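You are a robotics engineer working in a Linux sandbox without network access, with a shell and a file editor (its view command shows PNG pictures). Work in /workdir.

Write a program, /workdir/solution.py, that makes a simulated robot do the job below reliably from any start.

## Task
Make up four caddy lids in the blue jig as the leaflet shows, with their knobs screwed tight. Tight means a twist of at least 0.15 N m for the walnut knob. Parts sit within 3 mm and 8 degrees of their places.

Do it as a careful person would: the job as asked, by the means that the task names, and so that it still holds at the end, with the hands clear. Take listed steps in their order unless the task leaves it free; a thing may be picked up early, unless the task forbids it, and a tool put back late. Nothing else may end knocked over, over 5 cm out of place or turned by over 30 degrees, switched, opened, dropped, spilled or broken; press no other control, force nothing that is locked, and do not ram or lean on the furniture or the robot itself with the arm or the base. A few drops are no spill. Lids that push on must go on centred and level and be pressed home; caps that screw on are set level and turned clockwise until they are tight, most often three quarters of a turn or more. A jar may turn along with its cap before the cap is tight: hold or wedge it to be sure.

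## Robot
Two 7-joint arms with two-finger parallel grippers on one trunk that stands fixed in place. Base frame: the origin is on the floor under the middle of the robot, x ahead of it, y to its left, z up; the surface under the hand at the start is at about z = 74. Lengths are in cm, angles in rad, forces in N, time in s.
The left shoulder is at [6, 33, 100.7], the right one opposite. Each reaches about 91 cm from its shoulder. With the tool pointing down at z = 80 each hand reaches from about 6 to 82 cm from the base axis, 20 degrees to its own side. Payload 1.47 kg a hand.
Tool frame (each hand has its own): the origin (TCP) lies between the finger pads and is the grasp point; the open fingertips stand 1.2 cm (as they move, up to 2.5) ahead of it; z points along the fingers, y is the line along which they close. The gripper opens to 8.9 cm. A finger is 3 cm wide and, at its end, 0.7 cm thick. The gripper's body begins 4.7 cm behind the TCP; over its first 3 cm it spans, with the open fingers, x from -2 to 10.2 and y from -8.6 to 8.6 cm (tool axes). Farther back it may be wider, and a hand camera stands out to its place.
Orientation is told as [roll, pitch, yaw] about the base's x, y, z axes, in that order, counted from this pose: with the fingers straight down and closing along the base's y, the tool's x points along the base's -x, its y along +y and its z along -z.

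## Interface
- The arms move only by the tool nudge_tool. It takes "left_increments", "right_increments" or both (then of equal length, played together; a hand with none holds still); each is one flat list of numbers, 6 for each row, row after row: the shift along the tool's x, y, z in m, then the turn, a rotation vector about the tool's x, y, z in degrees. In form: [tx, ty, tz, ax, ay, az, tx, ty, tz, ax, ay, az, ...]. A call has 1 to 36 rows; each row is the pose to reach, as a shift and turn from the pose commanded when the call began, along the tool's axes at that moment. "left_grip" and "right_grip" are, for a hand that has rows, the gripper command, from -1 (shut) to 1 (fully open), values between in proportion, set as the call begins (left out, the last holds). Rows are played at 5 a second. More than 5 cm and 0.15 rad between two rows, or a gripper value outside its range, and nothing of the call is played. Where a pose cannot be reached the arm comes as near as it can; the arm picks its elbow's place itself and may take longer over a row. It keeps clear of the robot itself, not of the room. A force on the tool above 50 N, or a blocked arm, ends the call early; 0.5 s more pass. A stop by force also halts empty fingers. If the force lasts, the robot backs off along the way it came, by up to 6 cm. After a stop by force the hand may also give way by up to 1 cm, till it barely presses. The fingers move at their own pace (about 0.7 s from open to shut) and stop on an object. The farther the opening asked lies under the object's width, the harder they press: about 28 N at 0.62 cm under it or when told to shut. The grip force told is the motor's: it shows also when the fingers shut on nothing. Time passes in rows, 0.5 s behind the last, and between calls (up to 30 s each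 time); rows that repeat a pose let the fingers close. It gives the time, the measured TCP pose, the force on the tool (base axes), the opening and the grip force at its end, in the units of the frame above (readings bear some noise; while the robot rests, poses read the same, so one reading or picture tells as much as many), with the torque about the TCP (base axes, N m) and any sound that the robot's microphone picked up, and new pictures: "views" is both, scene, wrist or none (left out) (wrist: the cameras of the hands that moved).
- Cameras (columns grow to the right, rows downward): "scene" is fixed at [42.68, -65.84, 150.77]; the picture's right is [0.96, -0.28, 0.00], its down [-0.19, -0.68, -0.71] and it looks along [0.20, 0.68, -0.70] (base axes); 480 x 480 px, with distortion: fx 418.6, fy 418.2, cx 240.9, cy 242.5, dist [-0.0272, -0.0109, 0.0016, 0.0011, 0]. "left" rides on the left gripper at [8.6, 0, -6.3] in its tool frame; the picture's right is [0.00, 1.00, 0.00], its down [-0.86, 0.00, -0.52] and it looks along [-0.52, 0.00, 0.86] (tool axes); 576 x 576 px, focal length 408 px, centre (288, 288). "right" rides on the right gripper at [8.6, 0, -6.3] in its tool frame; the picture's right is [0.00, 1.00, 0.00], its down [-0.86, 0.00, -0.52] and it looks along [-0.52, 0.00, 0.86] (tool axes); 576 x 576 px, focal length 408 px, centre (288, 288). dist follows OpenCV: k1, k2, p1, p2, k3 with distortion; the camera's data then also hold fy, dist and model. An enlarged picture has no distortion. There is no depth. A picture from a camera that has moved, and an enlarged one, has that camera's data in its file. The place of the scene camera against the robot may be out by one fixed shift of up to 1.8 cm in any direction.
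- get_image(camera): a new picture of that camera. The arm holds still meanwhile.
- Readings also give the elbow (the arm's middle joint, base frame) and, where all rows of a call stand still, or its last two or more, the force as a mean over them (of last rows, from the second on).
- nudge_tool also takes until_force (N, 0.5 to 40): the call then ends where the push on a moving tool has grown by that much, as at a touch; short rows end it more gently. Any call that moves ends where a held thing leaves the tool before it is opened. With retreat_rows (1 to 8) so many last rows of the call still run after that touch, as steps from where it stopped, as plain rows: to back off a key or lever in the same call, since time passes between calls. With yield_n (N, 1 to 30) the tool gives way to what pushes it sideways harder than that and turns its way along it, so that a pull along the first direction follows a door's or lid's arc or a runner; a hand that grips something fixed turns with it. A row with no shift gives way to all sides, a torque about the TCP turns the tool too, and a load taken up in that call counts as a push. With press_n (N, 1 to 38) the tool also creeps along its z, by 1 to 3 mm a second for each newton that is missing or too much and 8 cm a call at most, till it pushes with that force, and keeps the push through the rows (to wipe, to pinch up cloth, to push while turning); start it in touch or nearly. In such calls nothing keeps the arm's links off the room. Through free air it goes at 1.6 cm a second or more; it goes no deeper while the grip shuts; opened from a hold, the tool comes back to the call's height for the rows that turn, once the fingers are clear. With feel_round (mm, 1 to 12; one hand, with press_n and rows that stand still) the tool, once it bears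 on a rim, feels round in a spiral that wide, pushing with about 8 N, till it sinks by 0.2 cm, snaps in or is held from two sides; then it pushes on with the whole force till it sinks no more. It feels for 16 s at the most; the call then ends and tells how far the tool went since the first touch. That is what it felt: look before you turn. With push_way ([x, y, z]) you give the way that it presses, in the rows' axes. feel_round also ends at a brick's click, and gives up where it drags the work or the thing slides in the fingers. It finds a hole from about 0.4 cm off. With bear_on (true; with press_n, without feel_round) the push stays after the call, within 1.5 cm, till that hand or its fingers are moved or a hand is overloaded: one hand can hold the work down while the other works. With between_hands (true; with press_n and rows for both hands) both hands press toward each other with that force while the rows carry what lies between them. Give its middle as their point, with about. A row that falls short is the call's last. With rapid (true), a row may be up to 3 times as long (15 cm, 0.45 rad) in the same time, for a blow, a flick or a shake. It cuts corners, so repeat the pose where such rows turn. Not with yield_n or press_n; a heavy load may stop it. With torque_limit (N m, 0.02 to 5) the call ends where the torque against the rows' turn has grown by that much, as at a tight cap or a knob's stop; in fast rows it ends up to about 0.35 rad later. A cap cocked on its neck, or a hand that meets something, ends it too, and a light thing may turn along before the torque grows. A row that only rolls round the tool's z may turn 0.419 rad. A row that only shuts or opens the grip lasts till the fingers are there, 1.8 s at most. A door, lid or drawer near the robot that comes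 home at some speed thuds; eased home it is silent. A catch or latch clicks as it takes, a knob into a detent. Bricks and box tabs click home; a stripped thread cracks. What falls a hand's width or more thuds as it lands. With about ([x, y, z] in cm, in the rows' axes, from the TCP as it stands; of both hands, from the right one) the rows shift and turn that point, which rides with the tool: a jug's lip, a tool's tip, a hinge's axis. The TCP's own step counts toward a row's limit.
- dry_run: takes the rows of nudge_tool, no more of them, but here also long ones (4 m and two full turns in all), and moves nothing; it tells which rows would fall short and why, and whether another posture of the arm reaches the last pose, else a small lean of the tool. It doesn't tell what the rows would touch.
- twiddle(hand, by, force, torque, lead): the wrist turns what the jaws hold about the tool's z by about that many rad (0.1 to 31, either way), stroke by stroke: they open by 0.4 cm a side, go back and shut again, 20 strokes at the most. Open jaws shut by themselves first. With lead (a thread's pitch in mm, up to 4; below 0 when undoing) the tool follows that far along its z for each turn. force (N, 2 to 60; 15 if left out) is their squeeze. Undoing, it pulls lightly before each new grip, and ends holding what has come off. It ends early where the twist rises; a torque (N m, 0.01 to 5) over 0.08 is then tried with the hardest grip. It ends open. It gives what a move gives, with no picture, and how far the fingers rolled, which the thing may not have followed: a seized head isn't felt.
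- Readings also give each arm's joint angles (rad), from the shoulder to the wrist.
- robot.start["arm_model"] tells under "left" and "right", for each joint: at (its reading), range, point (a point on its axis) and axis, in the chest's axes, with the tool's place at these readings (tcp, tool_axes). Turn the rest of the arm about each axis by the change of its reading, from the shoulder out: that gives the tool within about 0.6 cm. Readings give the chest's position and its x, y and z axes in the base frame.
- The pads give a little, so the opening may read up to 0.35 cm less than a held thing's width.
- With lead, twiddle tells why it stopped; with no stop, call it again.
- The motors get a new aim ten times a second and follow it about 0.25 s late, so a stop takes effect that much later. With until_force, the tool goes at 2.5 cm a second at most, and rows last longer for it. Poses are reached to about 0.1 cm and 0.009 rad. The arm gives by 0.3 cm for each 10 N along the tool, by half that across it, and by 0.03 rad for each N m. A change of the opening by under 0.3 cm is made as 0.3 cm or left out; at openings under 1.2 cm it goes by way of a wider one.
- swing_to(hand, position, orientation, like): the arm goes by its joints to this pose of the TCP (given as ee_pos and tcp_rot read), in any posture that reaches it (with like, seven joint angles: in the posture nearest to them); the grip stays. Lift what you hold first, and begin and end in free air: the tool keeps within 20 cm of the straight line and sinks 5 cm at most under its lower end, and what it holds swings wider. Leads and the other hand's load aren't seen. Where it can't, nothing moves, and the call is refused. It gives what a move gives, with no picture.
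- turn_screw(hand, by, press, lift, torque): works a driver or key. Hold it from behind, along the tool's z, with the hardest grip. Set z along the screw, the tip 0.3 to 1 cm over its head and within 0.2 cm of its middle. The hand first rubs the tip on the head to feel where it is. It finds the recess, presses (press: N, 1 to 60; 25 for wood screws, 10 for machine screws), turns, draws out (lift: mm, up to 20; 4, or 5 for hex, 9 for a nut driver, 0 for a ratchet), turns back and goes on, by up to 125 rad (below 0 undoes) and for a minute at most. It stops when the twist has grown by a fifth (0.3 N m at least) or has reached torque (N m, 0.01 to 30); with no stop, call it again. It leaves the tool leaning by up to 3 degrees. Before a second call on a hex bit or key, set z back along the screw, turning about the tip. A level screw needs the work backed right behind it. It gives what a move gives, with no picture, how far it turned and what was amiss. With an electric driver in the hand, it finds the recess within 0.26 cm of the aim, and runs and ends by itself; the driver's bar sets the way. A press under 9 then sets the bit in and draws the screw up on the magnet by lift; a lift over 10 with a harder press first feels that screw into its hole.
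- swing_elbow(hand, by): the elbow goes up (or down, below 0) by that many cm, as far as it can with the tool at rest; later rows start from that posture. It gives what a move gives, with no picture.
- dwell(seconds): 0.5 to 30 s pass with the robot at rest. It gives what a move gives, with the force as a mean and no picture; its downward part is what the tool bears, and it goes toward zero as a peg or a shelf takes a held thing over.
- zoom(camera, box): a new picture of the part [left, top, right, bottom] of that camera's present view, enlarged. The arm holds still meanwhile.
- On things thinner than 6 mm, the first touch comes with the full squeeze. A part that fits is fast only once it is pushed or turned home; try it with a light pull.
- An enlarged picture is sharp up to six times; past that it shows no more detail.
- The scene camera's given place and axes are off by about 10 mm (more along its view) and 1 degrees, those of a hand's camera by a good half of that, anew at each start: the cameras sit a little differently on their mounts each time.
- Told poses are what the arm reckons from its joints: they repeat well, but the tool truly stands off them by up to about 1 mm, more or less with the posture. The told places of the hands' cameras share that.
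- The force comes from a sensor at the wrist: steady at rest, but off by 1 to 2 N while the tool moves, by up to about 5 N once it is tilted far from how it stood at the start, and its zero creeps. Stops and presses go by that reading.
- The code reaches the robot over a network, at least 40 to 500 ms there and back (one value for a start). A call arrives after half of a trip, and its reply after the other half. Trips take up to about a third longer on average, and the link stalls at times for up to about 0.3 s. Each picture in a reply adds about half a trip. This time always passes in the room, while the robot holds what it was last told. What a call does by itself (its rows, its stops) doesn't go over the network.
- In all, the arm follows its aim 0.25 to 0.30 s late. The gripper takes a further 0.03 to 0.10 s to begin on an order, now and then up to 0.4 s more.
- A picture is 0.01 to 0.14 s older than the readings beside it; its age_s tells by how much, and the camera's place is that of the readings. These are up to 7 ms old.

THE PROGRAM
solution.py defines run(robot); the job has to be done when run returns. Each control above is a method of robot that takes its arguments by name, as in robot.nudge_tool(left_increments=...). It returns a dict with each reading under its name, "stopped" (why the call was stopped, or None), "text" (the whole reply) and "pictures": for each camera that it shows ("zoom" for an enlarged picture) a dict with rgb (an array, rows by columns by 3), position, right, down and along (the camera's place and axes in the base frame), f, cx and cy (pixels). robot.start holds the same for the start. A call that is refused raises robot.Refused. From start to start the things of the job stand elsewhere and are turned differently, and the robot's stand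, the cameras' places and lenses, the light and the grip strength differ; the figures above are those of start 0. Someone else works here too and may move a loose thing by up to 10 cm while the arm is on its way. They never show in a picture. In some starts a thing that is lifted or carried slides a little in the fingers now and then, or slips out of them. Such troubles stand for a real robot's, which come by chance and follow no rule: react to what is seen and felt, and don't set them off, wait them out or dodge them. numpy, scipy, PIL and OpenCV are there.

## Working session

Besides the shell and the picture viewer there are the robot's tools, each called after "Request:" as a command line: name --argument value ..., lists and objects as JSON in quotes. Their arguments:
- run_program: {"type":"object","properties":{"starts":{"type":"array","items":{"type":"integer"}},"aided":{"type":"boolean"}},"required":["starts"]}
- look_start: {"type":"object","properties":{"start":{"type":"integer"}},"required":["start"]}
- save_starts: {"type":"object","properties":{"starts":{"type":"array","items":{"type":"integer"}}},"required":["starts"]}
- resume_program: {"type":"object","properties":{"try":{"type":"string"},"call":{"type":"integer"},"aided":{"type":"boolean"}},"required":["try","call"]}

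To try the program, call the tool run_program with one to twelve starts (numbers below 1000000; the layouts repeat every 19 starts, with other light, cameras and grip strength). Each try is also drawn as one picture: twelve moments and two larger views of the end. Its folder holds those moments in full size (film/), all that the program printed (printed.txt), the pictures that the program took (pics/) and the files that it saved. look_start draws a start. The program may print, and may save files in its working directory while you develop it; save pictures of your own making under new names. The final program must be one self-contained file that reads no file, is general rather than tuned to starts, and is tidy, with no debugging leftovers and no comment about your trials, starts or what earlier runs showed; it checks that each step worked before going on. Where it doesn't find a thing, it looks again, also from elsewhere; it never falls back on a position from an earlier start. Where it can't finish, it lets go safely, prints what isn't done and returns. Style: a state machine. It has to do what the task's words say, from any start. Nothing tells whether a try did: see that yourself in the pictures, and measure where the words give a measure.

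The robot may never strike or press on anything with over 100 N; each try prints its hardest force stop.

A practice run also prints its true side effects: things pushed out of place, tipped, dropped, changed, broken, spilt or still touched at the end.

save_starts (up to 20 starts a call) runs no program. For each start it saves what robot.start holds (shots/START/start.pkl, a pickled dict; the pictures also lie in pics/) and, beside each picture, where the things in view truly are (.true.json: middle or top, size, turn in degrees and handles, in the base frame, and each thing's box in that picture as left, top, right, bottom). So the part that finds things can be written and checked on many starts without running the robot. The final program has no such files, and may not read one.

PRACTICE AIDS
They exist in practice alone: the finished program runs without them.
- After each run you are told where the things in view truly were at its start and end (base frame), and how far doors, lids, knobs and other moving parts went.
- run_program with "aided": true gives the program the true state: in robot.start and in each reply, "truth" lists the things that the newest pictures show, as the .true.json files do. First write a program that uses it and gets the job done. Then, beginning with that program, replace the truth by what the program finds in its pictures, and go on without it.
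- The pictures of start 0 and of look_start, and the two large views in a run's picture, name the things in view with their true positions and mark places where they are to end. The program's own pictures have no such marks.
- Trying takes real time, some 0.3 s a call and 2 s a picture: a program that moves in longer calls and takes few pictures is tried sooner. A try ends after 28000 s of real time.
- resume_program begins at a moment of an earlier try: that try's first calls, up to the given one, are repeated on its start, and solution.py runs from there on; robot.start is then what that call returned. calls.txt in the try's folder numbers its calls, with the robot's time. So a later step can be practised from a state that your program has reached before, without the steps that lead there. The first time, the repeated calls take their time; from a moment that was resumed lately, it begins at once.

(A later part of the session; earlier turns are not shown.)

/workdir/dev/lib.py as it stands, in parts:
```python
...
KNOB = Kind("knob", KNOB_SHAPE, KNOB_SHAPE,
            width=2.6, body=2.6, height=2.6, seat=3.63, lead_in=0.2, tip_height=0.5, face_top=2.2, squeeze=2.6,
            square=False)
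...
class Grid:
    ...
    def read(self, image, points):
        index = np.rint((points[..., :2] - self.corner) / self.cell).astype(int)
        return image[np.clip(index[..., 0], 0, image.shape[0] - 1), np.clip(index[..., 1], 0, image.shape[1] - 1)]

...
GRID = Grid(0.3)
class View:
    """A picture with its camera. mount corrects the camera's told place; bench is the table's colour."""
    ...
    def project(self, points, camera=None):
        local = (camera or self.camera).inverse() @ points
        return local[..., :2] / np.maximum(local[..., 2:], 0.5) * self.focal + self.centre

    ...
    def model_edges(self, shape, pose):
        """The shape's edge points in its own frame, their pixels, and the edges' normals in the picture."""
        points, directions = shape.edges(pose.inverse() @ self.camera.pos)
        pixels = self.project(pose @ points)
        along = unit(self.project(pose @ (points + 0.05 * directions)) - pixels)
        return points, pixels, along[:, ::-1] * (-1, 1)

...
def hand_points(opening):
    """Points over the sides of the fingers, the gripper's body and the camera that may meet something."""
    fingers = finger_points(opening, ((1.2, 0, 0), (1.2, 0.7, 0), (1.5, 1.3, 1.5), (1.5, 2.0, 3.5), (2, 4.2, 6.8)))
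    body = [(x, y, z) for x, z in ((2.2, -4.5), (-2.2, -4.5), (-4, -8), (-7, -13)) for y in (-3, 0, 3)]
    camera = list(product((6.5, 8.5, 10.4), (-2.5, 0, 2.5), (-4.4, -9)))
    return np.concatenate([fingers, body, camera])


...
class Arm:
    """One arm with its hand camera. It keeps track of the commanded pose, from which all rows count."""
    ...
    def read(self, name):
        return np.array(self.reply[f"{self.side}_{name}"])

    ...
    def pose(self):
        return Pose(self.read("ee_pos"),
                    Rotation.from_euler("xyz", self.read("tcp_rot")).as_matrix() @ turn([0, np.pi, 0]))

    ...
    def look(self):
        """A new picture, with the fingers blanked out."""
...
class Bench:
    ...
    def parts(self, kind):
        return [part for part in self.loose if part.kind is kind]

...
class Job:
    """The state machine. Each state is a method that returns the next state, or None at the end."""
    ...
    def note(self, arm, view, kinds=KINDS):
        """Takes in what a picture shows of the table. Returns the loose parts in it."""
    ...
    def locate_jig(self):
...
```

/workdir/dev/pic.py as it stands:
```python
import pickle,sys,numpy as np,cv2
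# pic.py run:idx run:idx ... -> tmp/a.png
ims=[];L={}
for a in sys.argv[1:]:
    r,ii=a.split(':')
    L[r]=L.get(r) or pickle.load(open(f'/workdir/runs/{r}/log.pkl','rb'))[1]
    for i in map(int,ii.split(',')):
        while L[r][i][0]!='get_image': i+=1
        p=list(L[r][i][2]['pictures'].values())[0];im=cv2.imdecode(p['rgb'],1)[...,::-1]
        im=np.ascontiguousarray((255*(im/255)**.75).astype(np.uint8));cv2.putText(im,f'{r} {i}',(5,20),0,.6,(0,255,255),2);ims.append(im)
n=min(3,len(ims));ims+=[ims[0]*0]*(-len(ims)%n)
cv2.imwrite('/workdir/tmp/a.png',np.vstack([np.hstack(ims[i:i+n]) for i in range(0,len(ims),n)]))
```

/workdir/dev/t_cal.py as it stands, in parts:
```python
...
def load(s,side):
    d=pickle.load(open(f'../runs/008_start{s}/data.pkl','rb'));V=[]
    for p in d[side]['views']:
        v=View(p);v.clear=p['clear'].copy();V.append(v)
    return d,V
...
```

View /workdir/tmp/a.png

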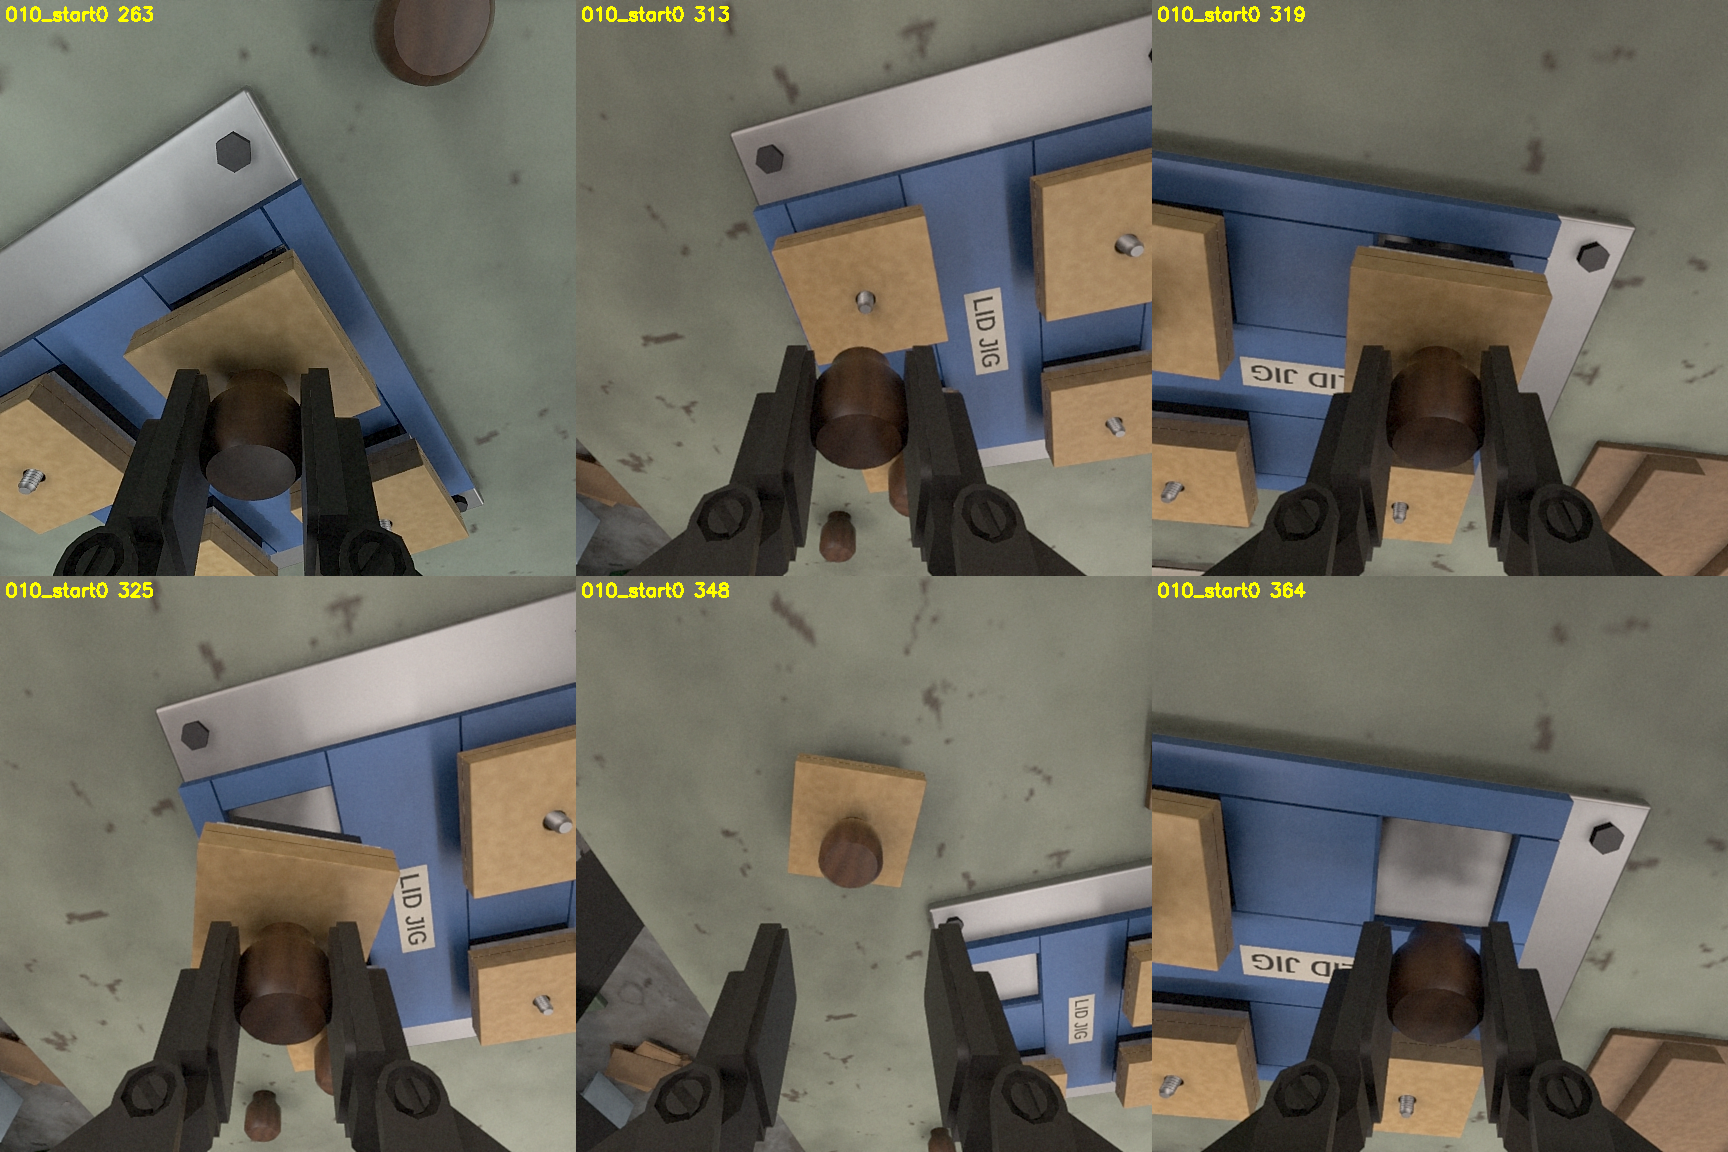

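```bash
cd /workdir; cat dev/t_plan.py | head -60; ls dev; grep -n "choose\|search" runs/010_start5/trace.txt | sed -n '14,24p' | cut -c1-150; python dev/pic.py 010_start5:20,23,$(grep search runs/010_start5/trace.txt | head -2 | sed 's/.*#\([0-9]*\)-.*/\1/' | paste -sd,)
```

```text
from t_col import *
import time
np.set_printoptions(suppress=True,linewidth=200,precision=1)
class R: pass
ims=[]
for s in (0,5,12):
    r=R();r.start=pickle.load(open(f'../shots/{s}/start.pkl','rb'));r.Refused=KeyError
    job=Job(r)
    for arm in job.arms:
        d,V,jig=views(s,arm.side);arm.jig=jig
        job.bench=job.bench or Bench(jig)
        for v in V[:5]: job.bench.note_table(v)
        for v in V[5:]: job.note(arm,v)
    b=job.bench;job.planner=Planner(b,job.arms);print(s,[len(b.parts(k)) for k in KINDS],np.degrees(b.rail_yaw))
    im=np.dstack([b.bare*120,b.low*120,((b.from_leaflet==0)|(b.from_others==0))*255]).astype(np.uint8)
    for p in b.loose: cv2.circle(im,tuple(np.rint((p.pose.pos[:2]-GRID.corner)/.3).astype(int)[::-1]),7,(255,255,255),1)
    ims.append(im[::-1,::-1])
    while min(b.stacks)<4:
        t=time.time();st=job.choose();p=job.plan
        if not p: print('NO PLAN',[q.pose.pos for q in b.parts(KINDS[min(b.stacks)])]);break
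        a=p.arm;job.busy=a
        if p.pitch: print(f"{p.part.kind.name} {p.part.pose.pos} {a.side} pitch {np.degrees(p.pitch):.0f} swing {np.degrees(a.swing(p.take)):.0f}>{np.degrees(a.swing(p.put)):.0f} slack {a.slack(p.take):.1f} {a.slack(p.put):.1f} pocket {p.pocket} {time.time()-t:.1f}s")
        if p.pocket is None: p.part.pose=p.place
        else: b.loose.remove(p.part);b.stacks[p.pocket]+=1
cv2.imwrite('../tmp/a.png',np.hstack(ims)[...,::-1])
base0.py
base1.py
calls.py
collect.py
colors.py
fitjig.py
fitjig2.py
fitparts.py
fix_r4.npy
geo.py
kin.py
lib.py
mk.sh
mounts.pkl
pic.py
t_cal.py
t_cal2.py
t_cal3.py
t_col.py
t_det.py
t_held.py
t_jig.py
t_lean.py
t_plan.py
wrap.py
146:   491 #287-287 choose knob [ 35.47 -17.43  74.03] right pitch 0 swing 88>96 pocket 0
160:   599 #340-340 choose knob [ 35.47 -38.07  73.99] right pitch 0 swing 65>102 pocket 1
174:   702 #389-389 choose 
175:   712 #389-394 search 
176:   712 #394-394 choose 
177:   716 #394-397 search 
178:   716 #397-397 choose 
179:   722 #397-400 search 
180:   722 #400-400 choose 
181:   726 #400-403 search 
182:   726 #403-403 choose 
```

View /workdir/tmp/a.png

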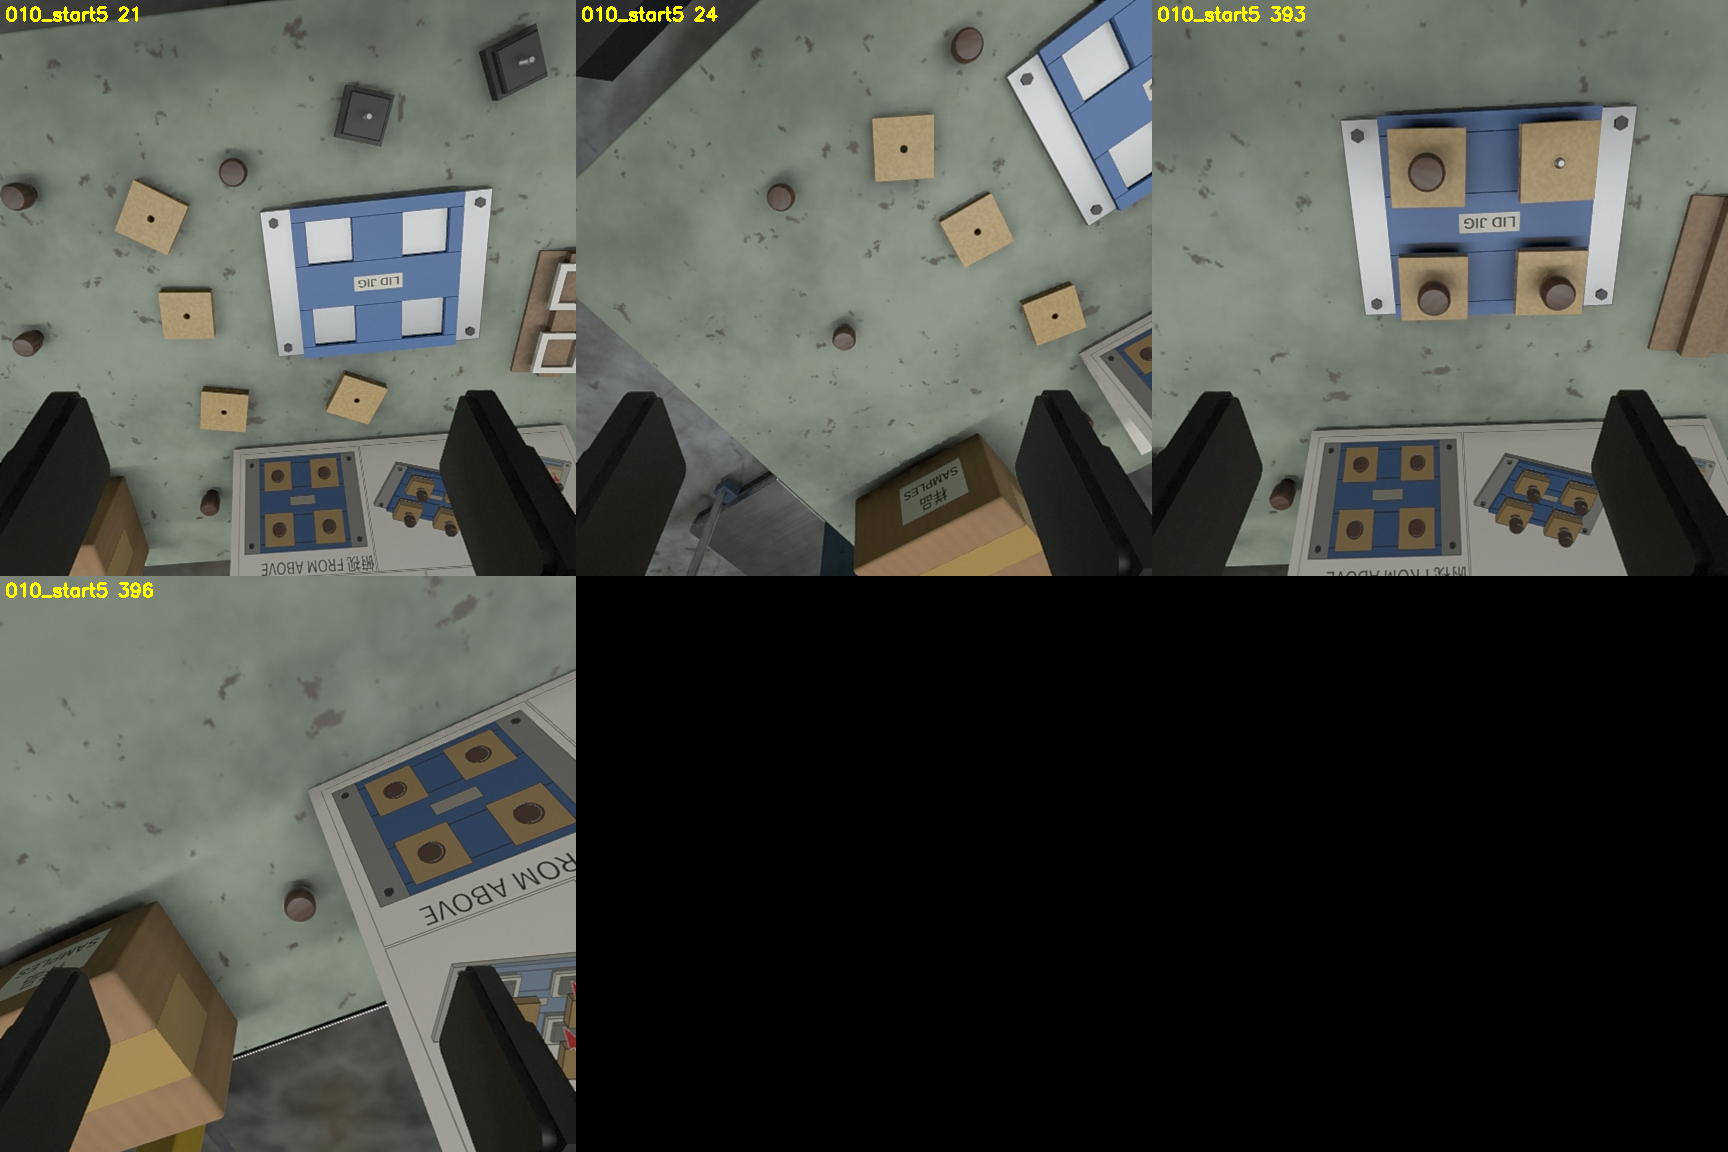

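```bash
cd /workdir; ls runs/010_start7/film | head -30; cat start0/pics/000_scene.json | head -c 600; echo; cat > dev/t_hand.py <<'E'
from lib import *
import pickle
ims=[]
for s,side in ((0,'right'),(3,'right'),(5,'right'),(12,'right'),(7,'right'),(9,'right')):
    st=pickle.load(open(f'../shots/{s}/start.pkl','rb'))
    class R: start=st
    a=Arm(R,side);v=View(st['pictures']['scene']);c=v.project(a.pose@np.array([0,0,-10.]))
    K=4;x0,y0=(c-64).astype(int);im=cv2.warpAffine(st['pictures']['scene']['rgb'],np.float32([[K,0,-K*x0],[0,K,-K*y0]]),(512,512),flags=cv2.INTER_CUBIC)
    im=(255*(im/255)**.6).astype(np.uint8)
    for p in v.project(a.pose@hand_points(8.9)): cv2.circle(im,tuple(((p-(x0,y0))*K).astype(int)),2,(255,0,0),-1)
    ims.append(im);print(np.degrees(a.pose.yaw),a.wrist_back,a.wrist_aside)
cv2.imwrite('../tmp/a.png',np.vstack([np.hstack(ims[:3]),np.hstack(ims[3:])])[...,::-1])
E
cd dev; python t_hand.py
```

```text
00_0s.png
01_22s.png
02_44s.png
03_66s.png
04_90s.png
05_115s.png
06_148s.png
07_189s.png
08_239s.png
09_284s.png
10_353s.png
11_417s.png
{"position": [42.68, -65.84, 150.77], "right": [0.9613, -0.2757, 0.0], "down": [-0.1938, -0.6758, -0.7111], "along": [0.196, 0.6836, -0.7031], "f": 418.6, "cx": 240.9, "cy": 242.5, "fy": 418.2, "dist": [-0.0272, -0.0109, 0.0016, 0.0011, 0], "model": "radial", "age_s": 0.035}
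0.11459155902616462 24.688630550176555 7.595026106399446
-0.0 24.660000000000025 7.618904120672475
-0.0 24.667950648016443 7.623923584810166
-0.0 24.710000000000008 7.614991792510353
-0.0 24.67 7.606766724436868
-0.17188733853924695 24.690024968068684 7.5854048722625524
```

View /workdir/tmp/a.png

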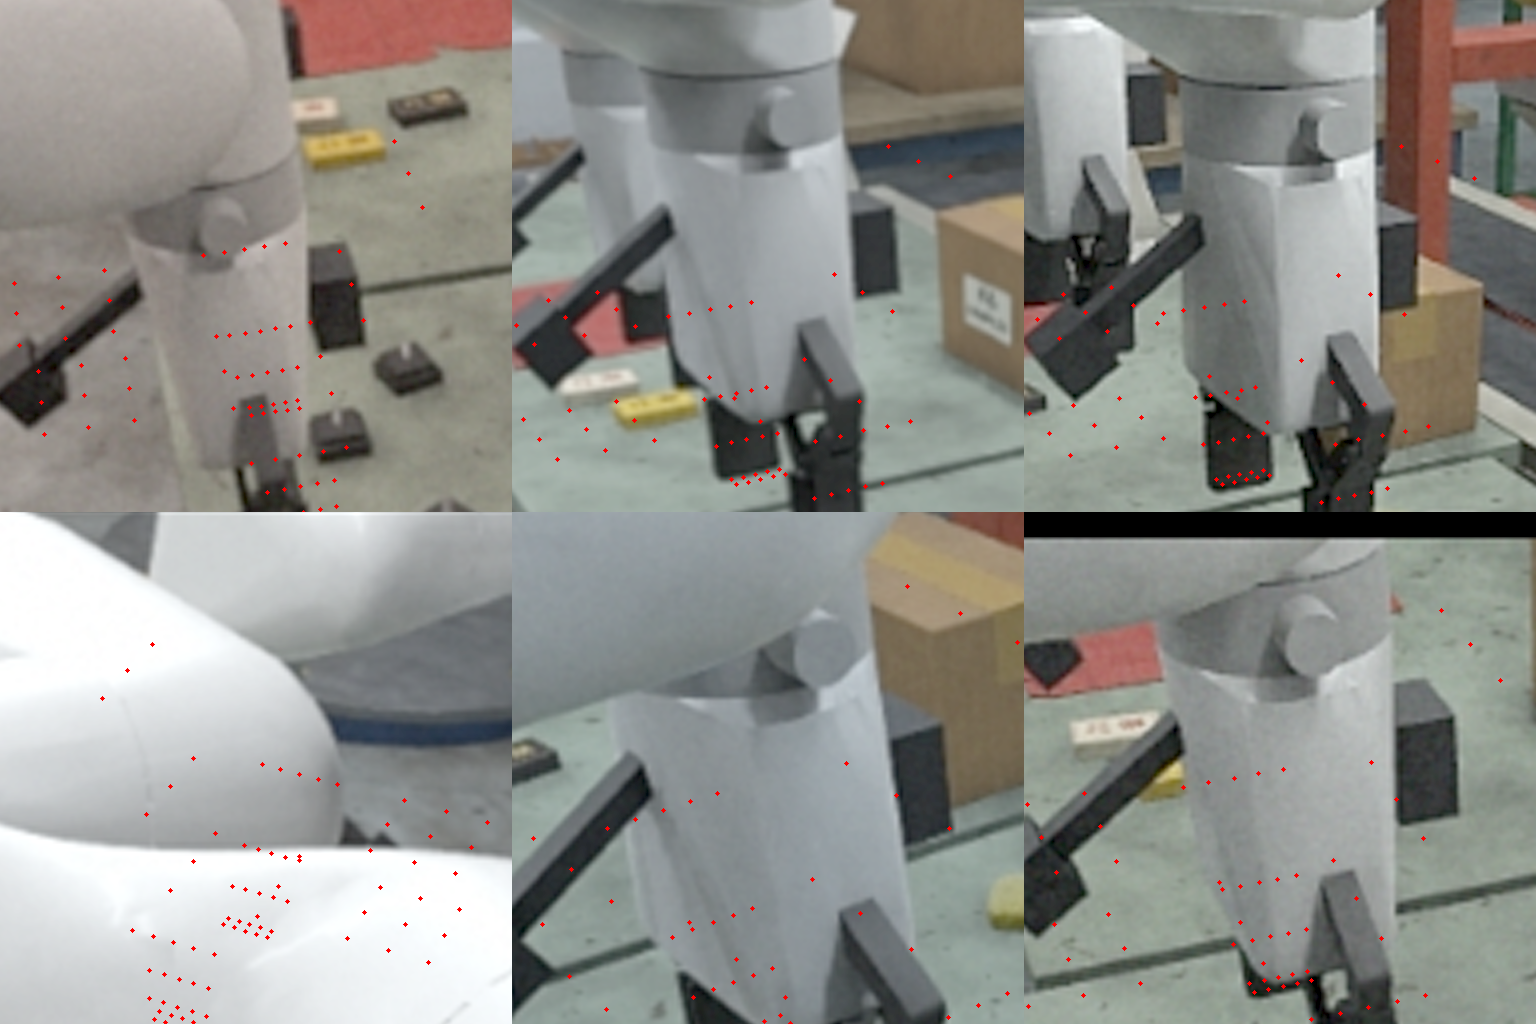

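```bash
cd /workdir; cat > dev/replay.py <<'E'
from lib import *
import pickle,time,sys
np.set_printoptions(suppress=True,linewidth=200,precision=2)
class Replay:
    """job rebuilt from a run's pictures up to the end of the survey; view(i) = next picture at/after call i"""
    Refused=KeyError
    def __init__(s,run,survey=True):
        s.start,s.log=pickle.load(open(f'/workdir/runs/{run}/log.pkl','rb'));s.i=0
        s.job=job=Job(s);s.arms={a.side:a for a in job.arms}
        def view_of(arm,*a,**k):
            job.busy=arm;return s.view(s.i)
        job.view_of=view_of
        if survey:
            st=job.locate_jig()
            while st==job.calibrate: st=st()
    def get_image(s,camera):
        r=s.log[s.i-1][2];return dict(r,pictures={c:dict(p,rgb=cv2.imdecode(p['rgb'],1)) for c,p in r['pictures'].items()})
    def view(s,i):
        while s.log[i][0]!='get_image': i+=1
        s.i=i+1;s.arm=arm=s.arms[s.log[i][1]['camera']]
        j=i-1
        while j>=0 and (s.log[j][0] in('get_image','dry_run') or isinstance(s.log[j][2],str)): j-=1
        arm.reply=s.log[j][2] if j>=0 else s.start;arm.aim=arm.pose
        return arm.look()
    def truth(s,i=None): return s.log[(i or s.i)-1][2].get('truth')
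def draw(view,shape=None,pose=None,K=1,size=576,col=(255,0,0),im=None,centre=None):
    c=view.project(centre if centre is not None else pose.pos) if K>1 else np.array([288,288]);o=c-size/2/K
    if im is None: im=(255*(cv2.warpAffine(view.rgb,np.float32([[K,0,-K*o[0]],[0,K,-K*o[1]]]),(size,size),flags=cv2.INTER_CUBIC).clip(0,255)/255)**.7).astype(np.uint8)
    if shape is not None:
        for p in view.model_edges(shape,pose)[1]: cv2.circle(im,tuple(((p-o)*K).astype(int)),1,col,-1)
    return im
def save(ims,n=3):
    ims=list(ims);ims+=[ims[0]*0]*(-len(ims)%n);cv2.imwrite('/workdir/tmp/a.png',np.vstack([np.hstack(ims[i:i+n]) for i in range(0,len(ims),n)])[...,::-1])
def benchmap(b):
    im=np.dstack([b.bare*120,b.low*120,((b.from_leaflet==0)|(b.from_others==0))*255]).astype(np.uint8)
    for p in b.loose: cv2.circle(im,tuple(np.rint((p.pose.pos[:2]-GRID.corner)/.3).astype(int)[::-1]),int(p.kind.width/.6),(255,255,255),1)
    return im[::-1,::-1]
E
cat > dev/t_gap.py <<'E'
from replay import *
r=Replay('010_start5');b=r.job.bench;ims=[benchmap(b)]
for i in (393,396,399,402,405): v=r.view(i);r.job.note(r.arm,v)
ims.append(benchmap(b));print([p.pose.pos for p in b.parts(KNOB)])
k=max(b.parts(KNOB),key=lambda p:p.pose.pos[0]);print(GRID.read(b.from_leaflet,k.pose.pos),GRID.read(b.from_others,k.pose.pos))
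ims=[cv2.resize(i[60:260,250:500],None,fx=3,fy=3,interpolation=0) for i in ims];save(ims,2)
E
cd dev; OMP_NUM_THREADS=1 python t_gap.py
```

```text
[array([ 77.82, -27.02,  74.  ])]
4.1953497 11.1
```

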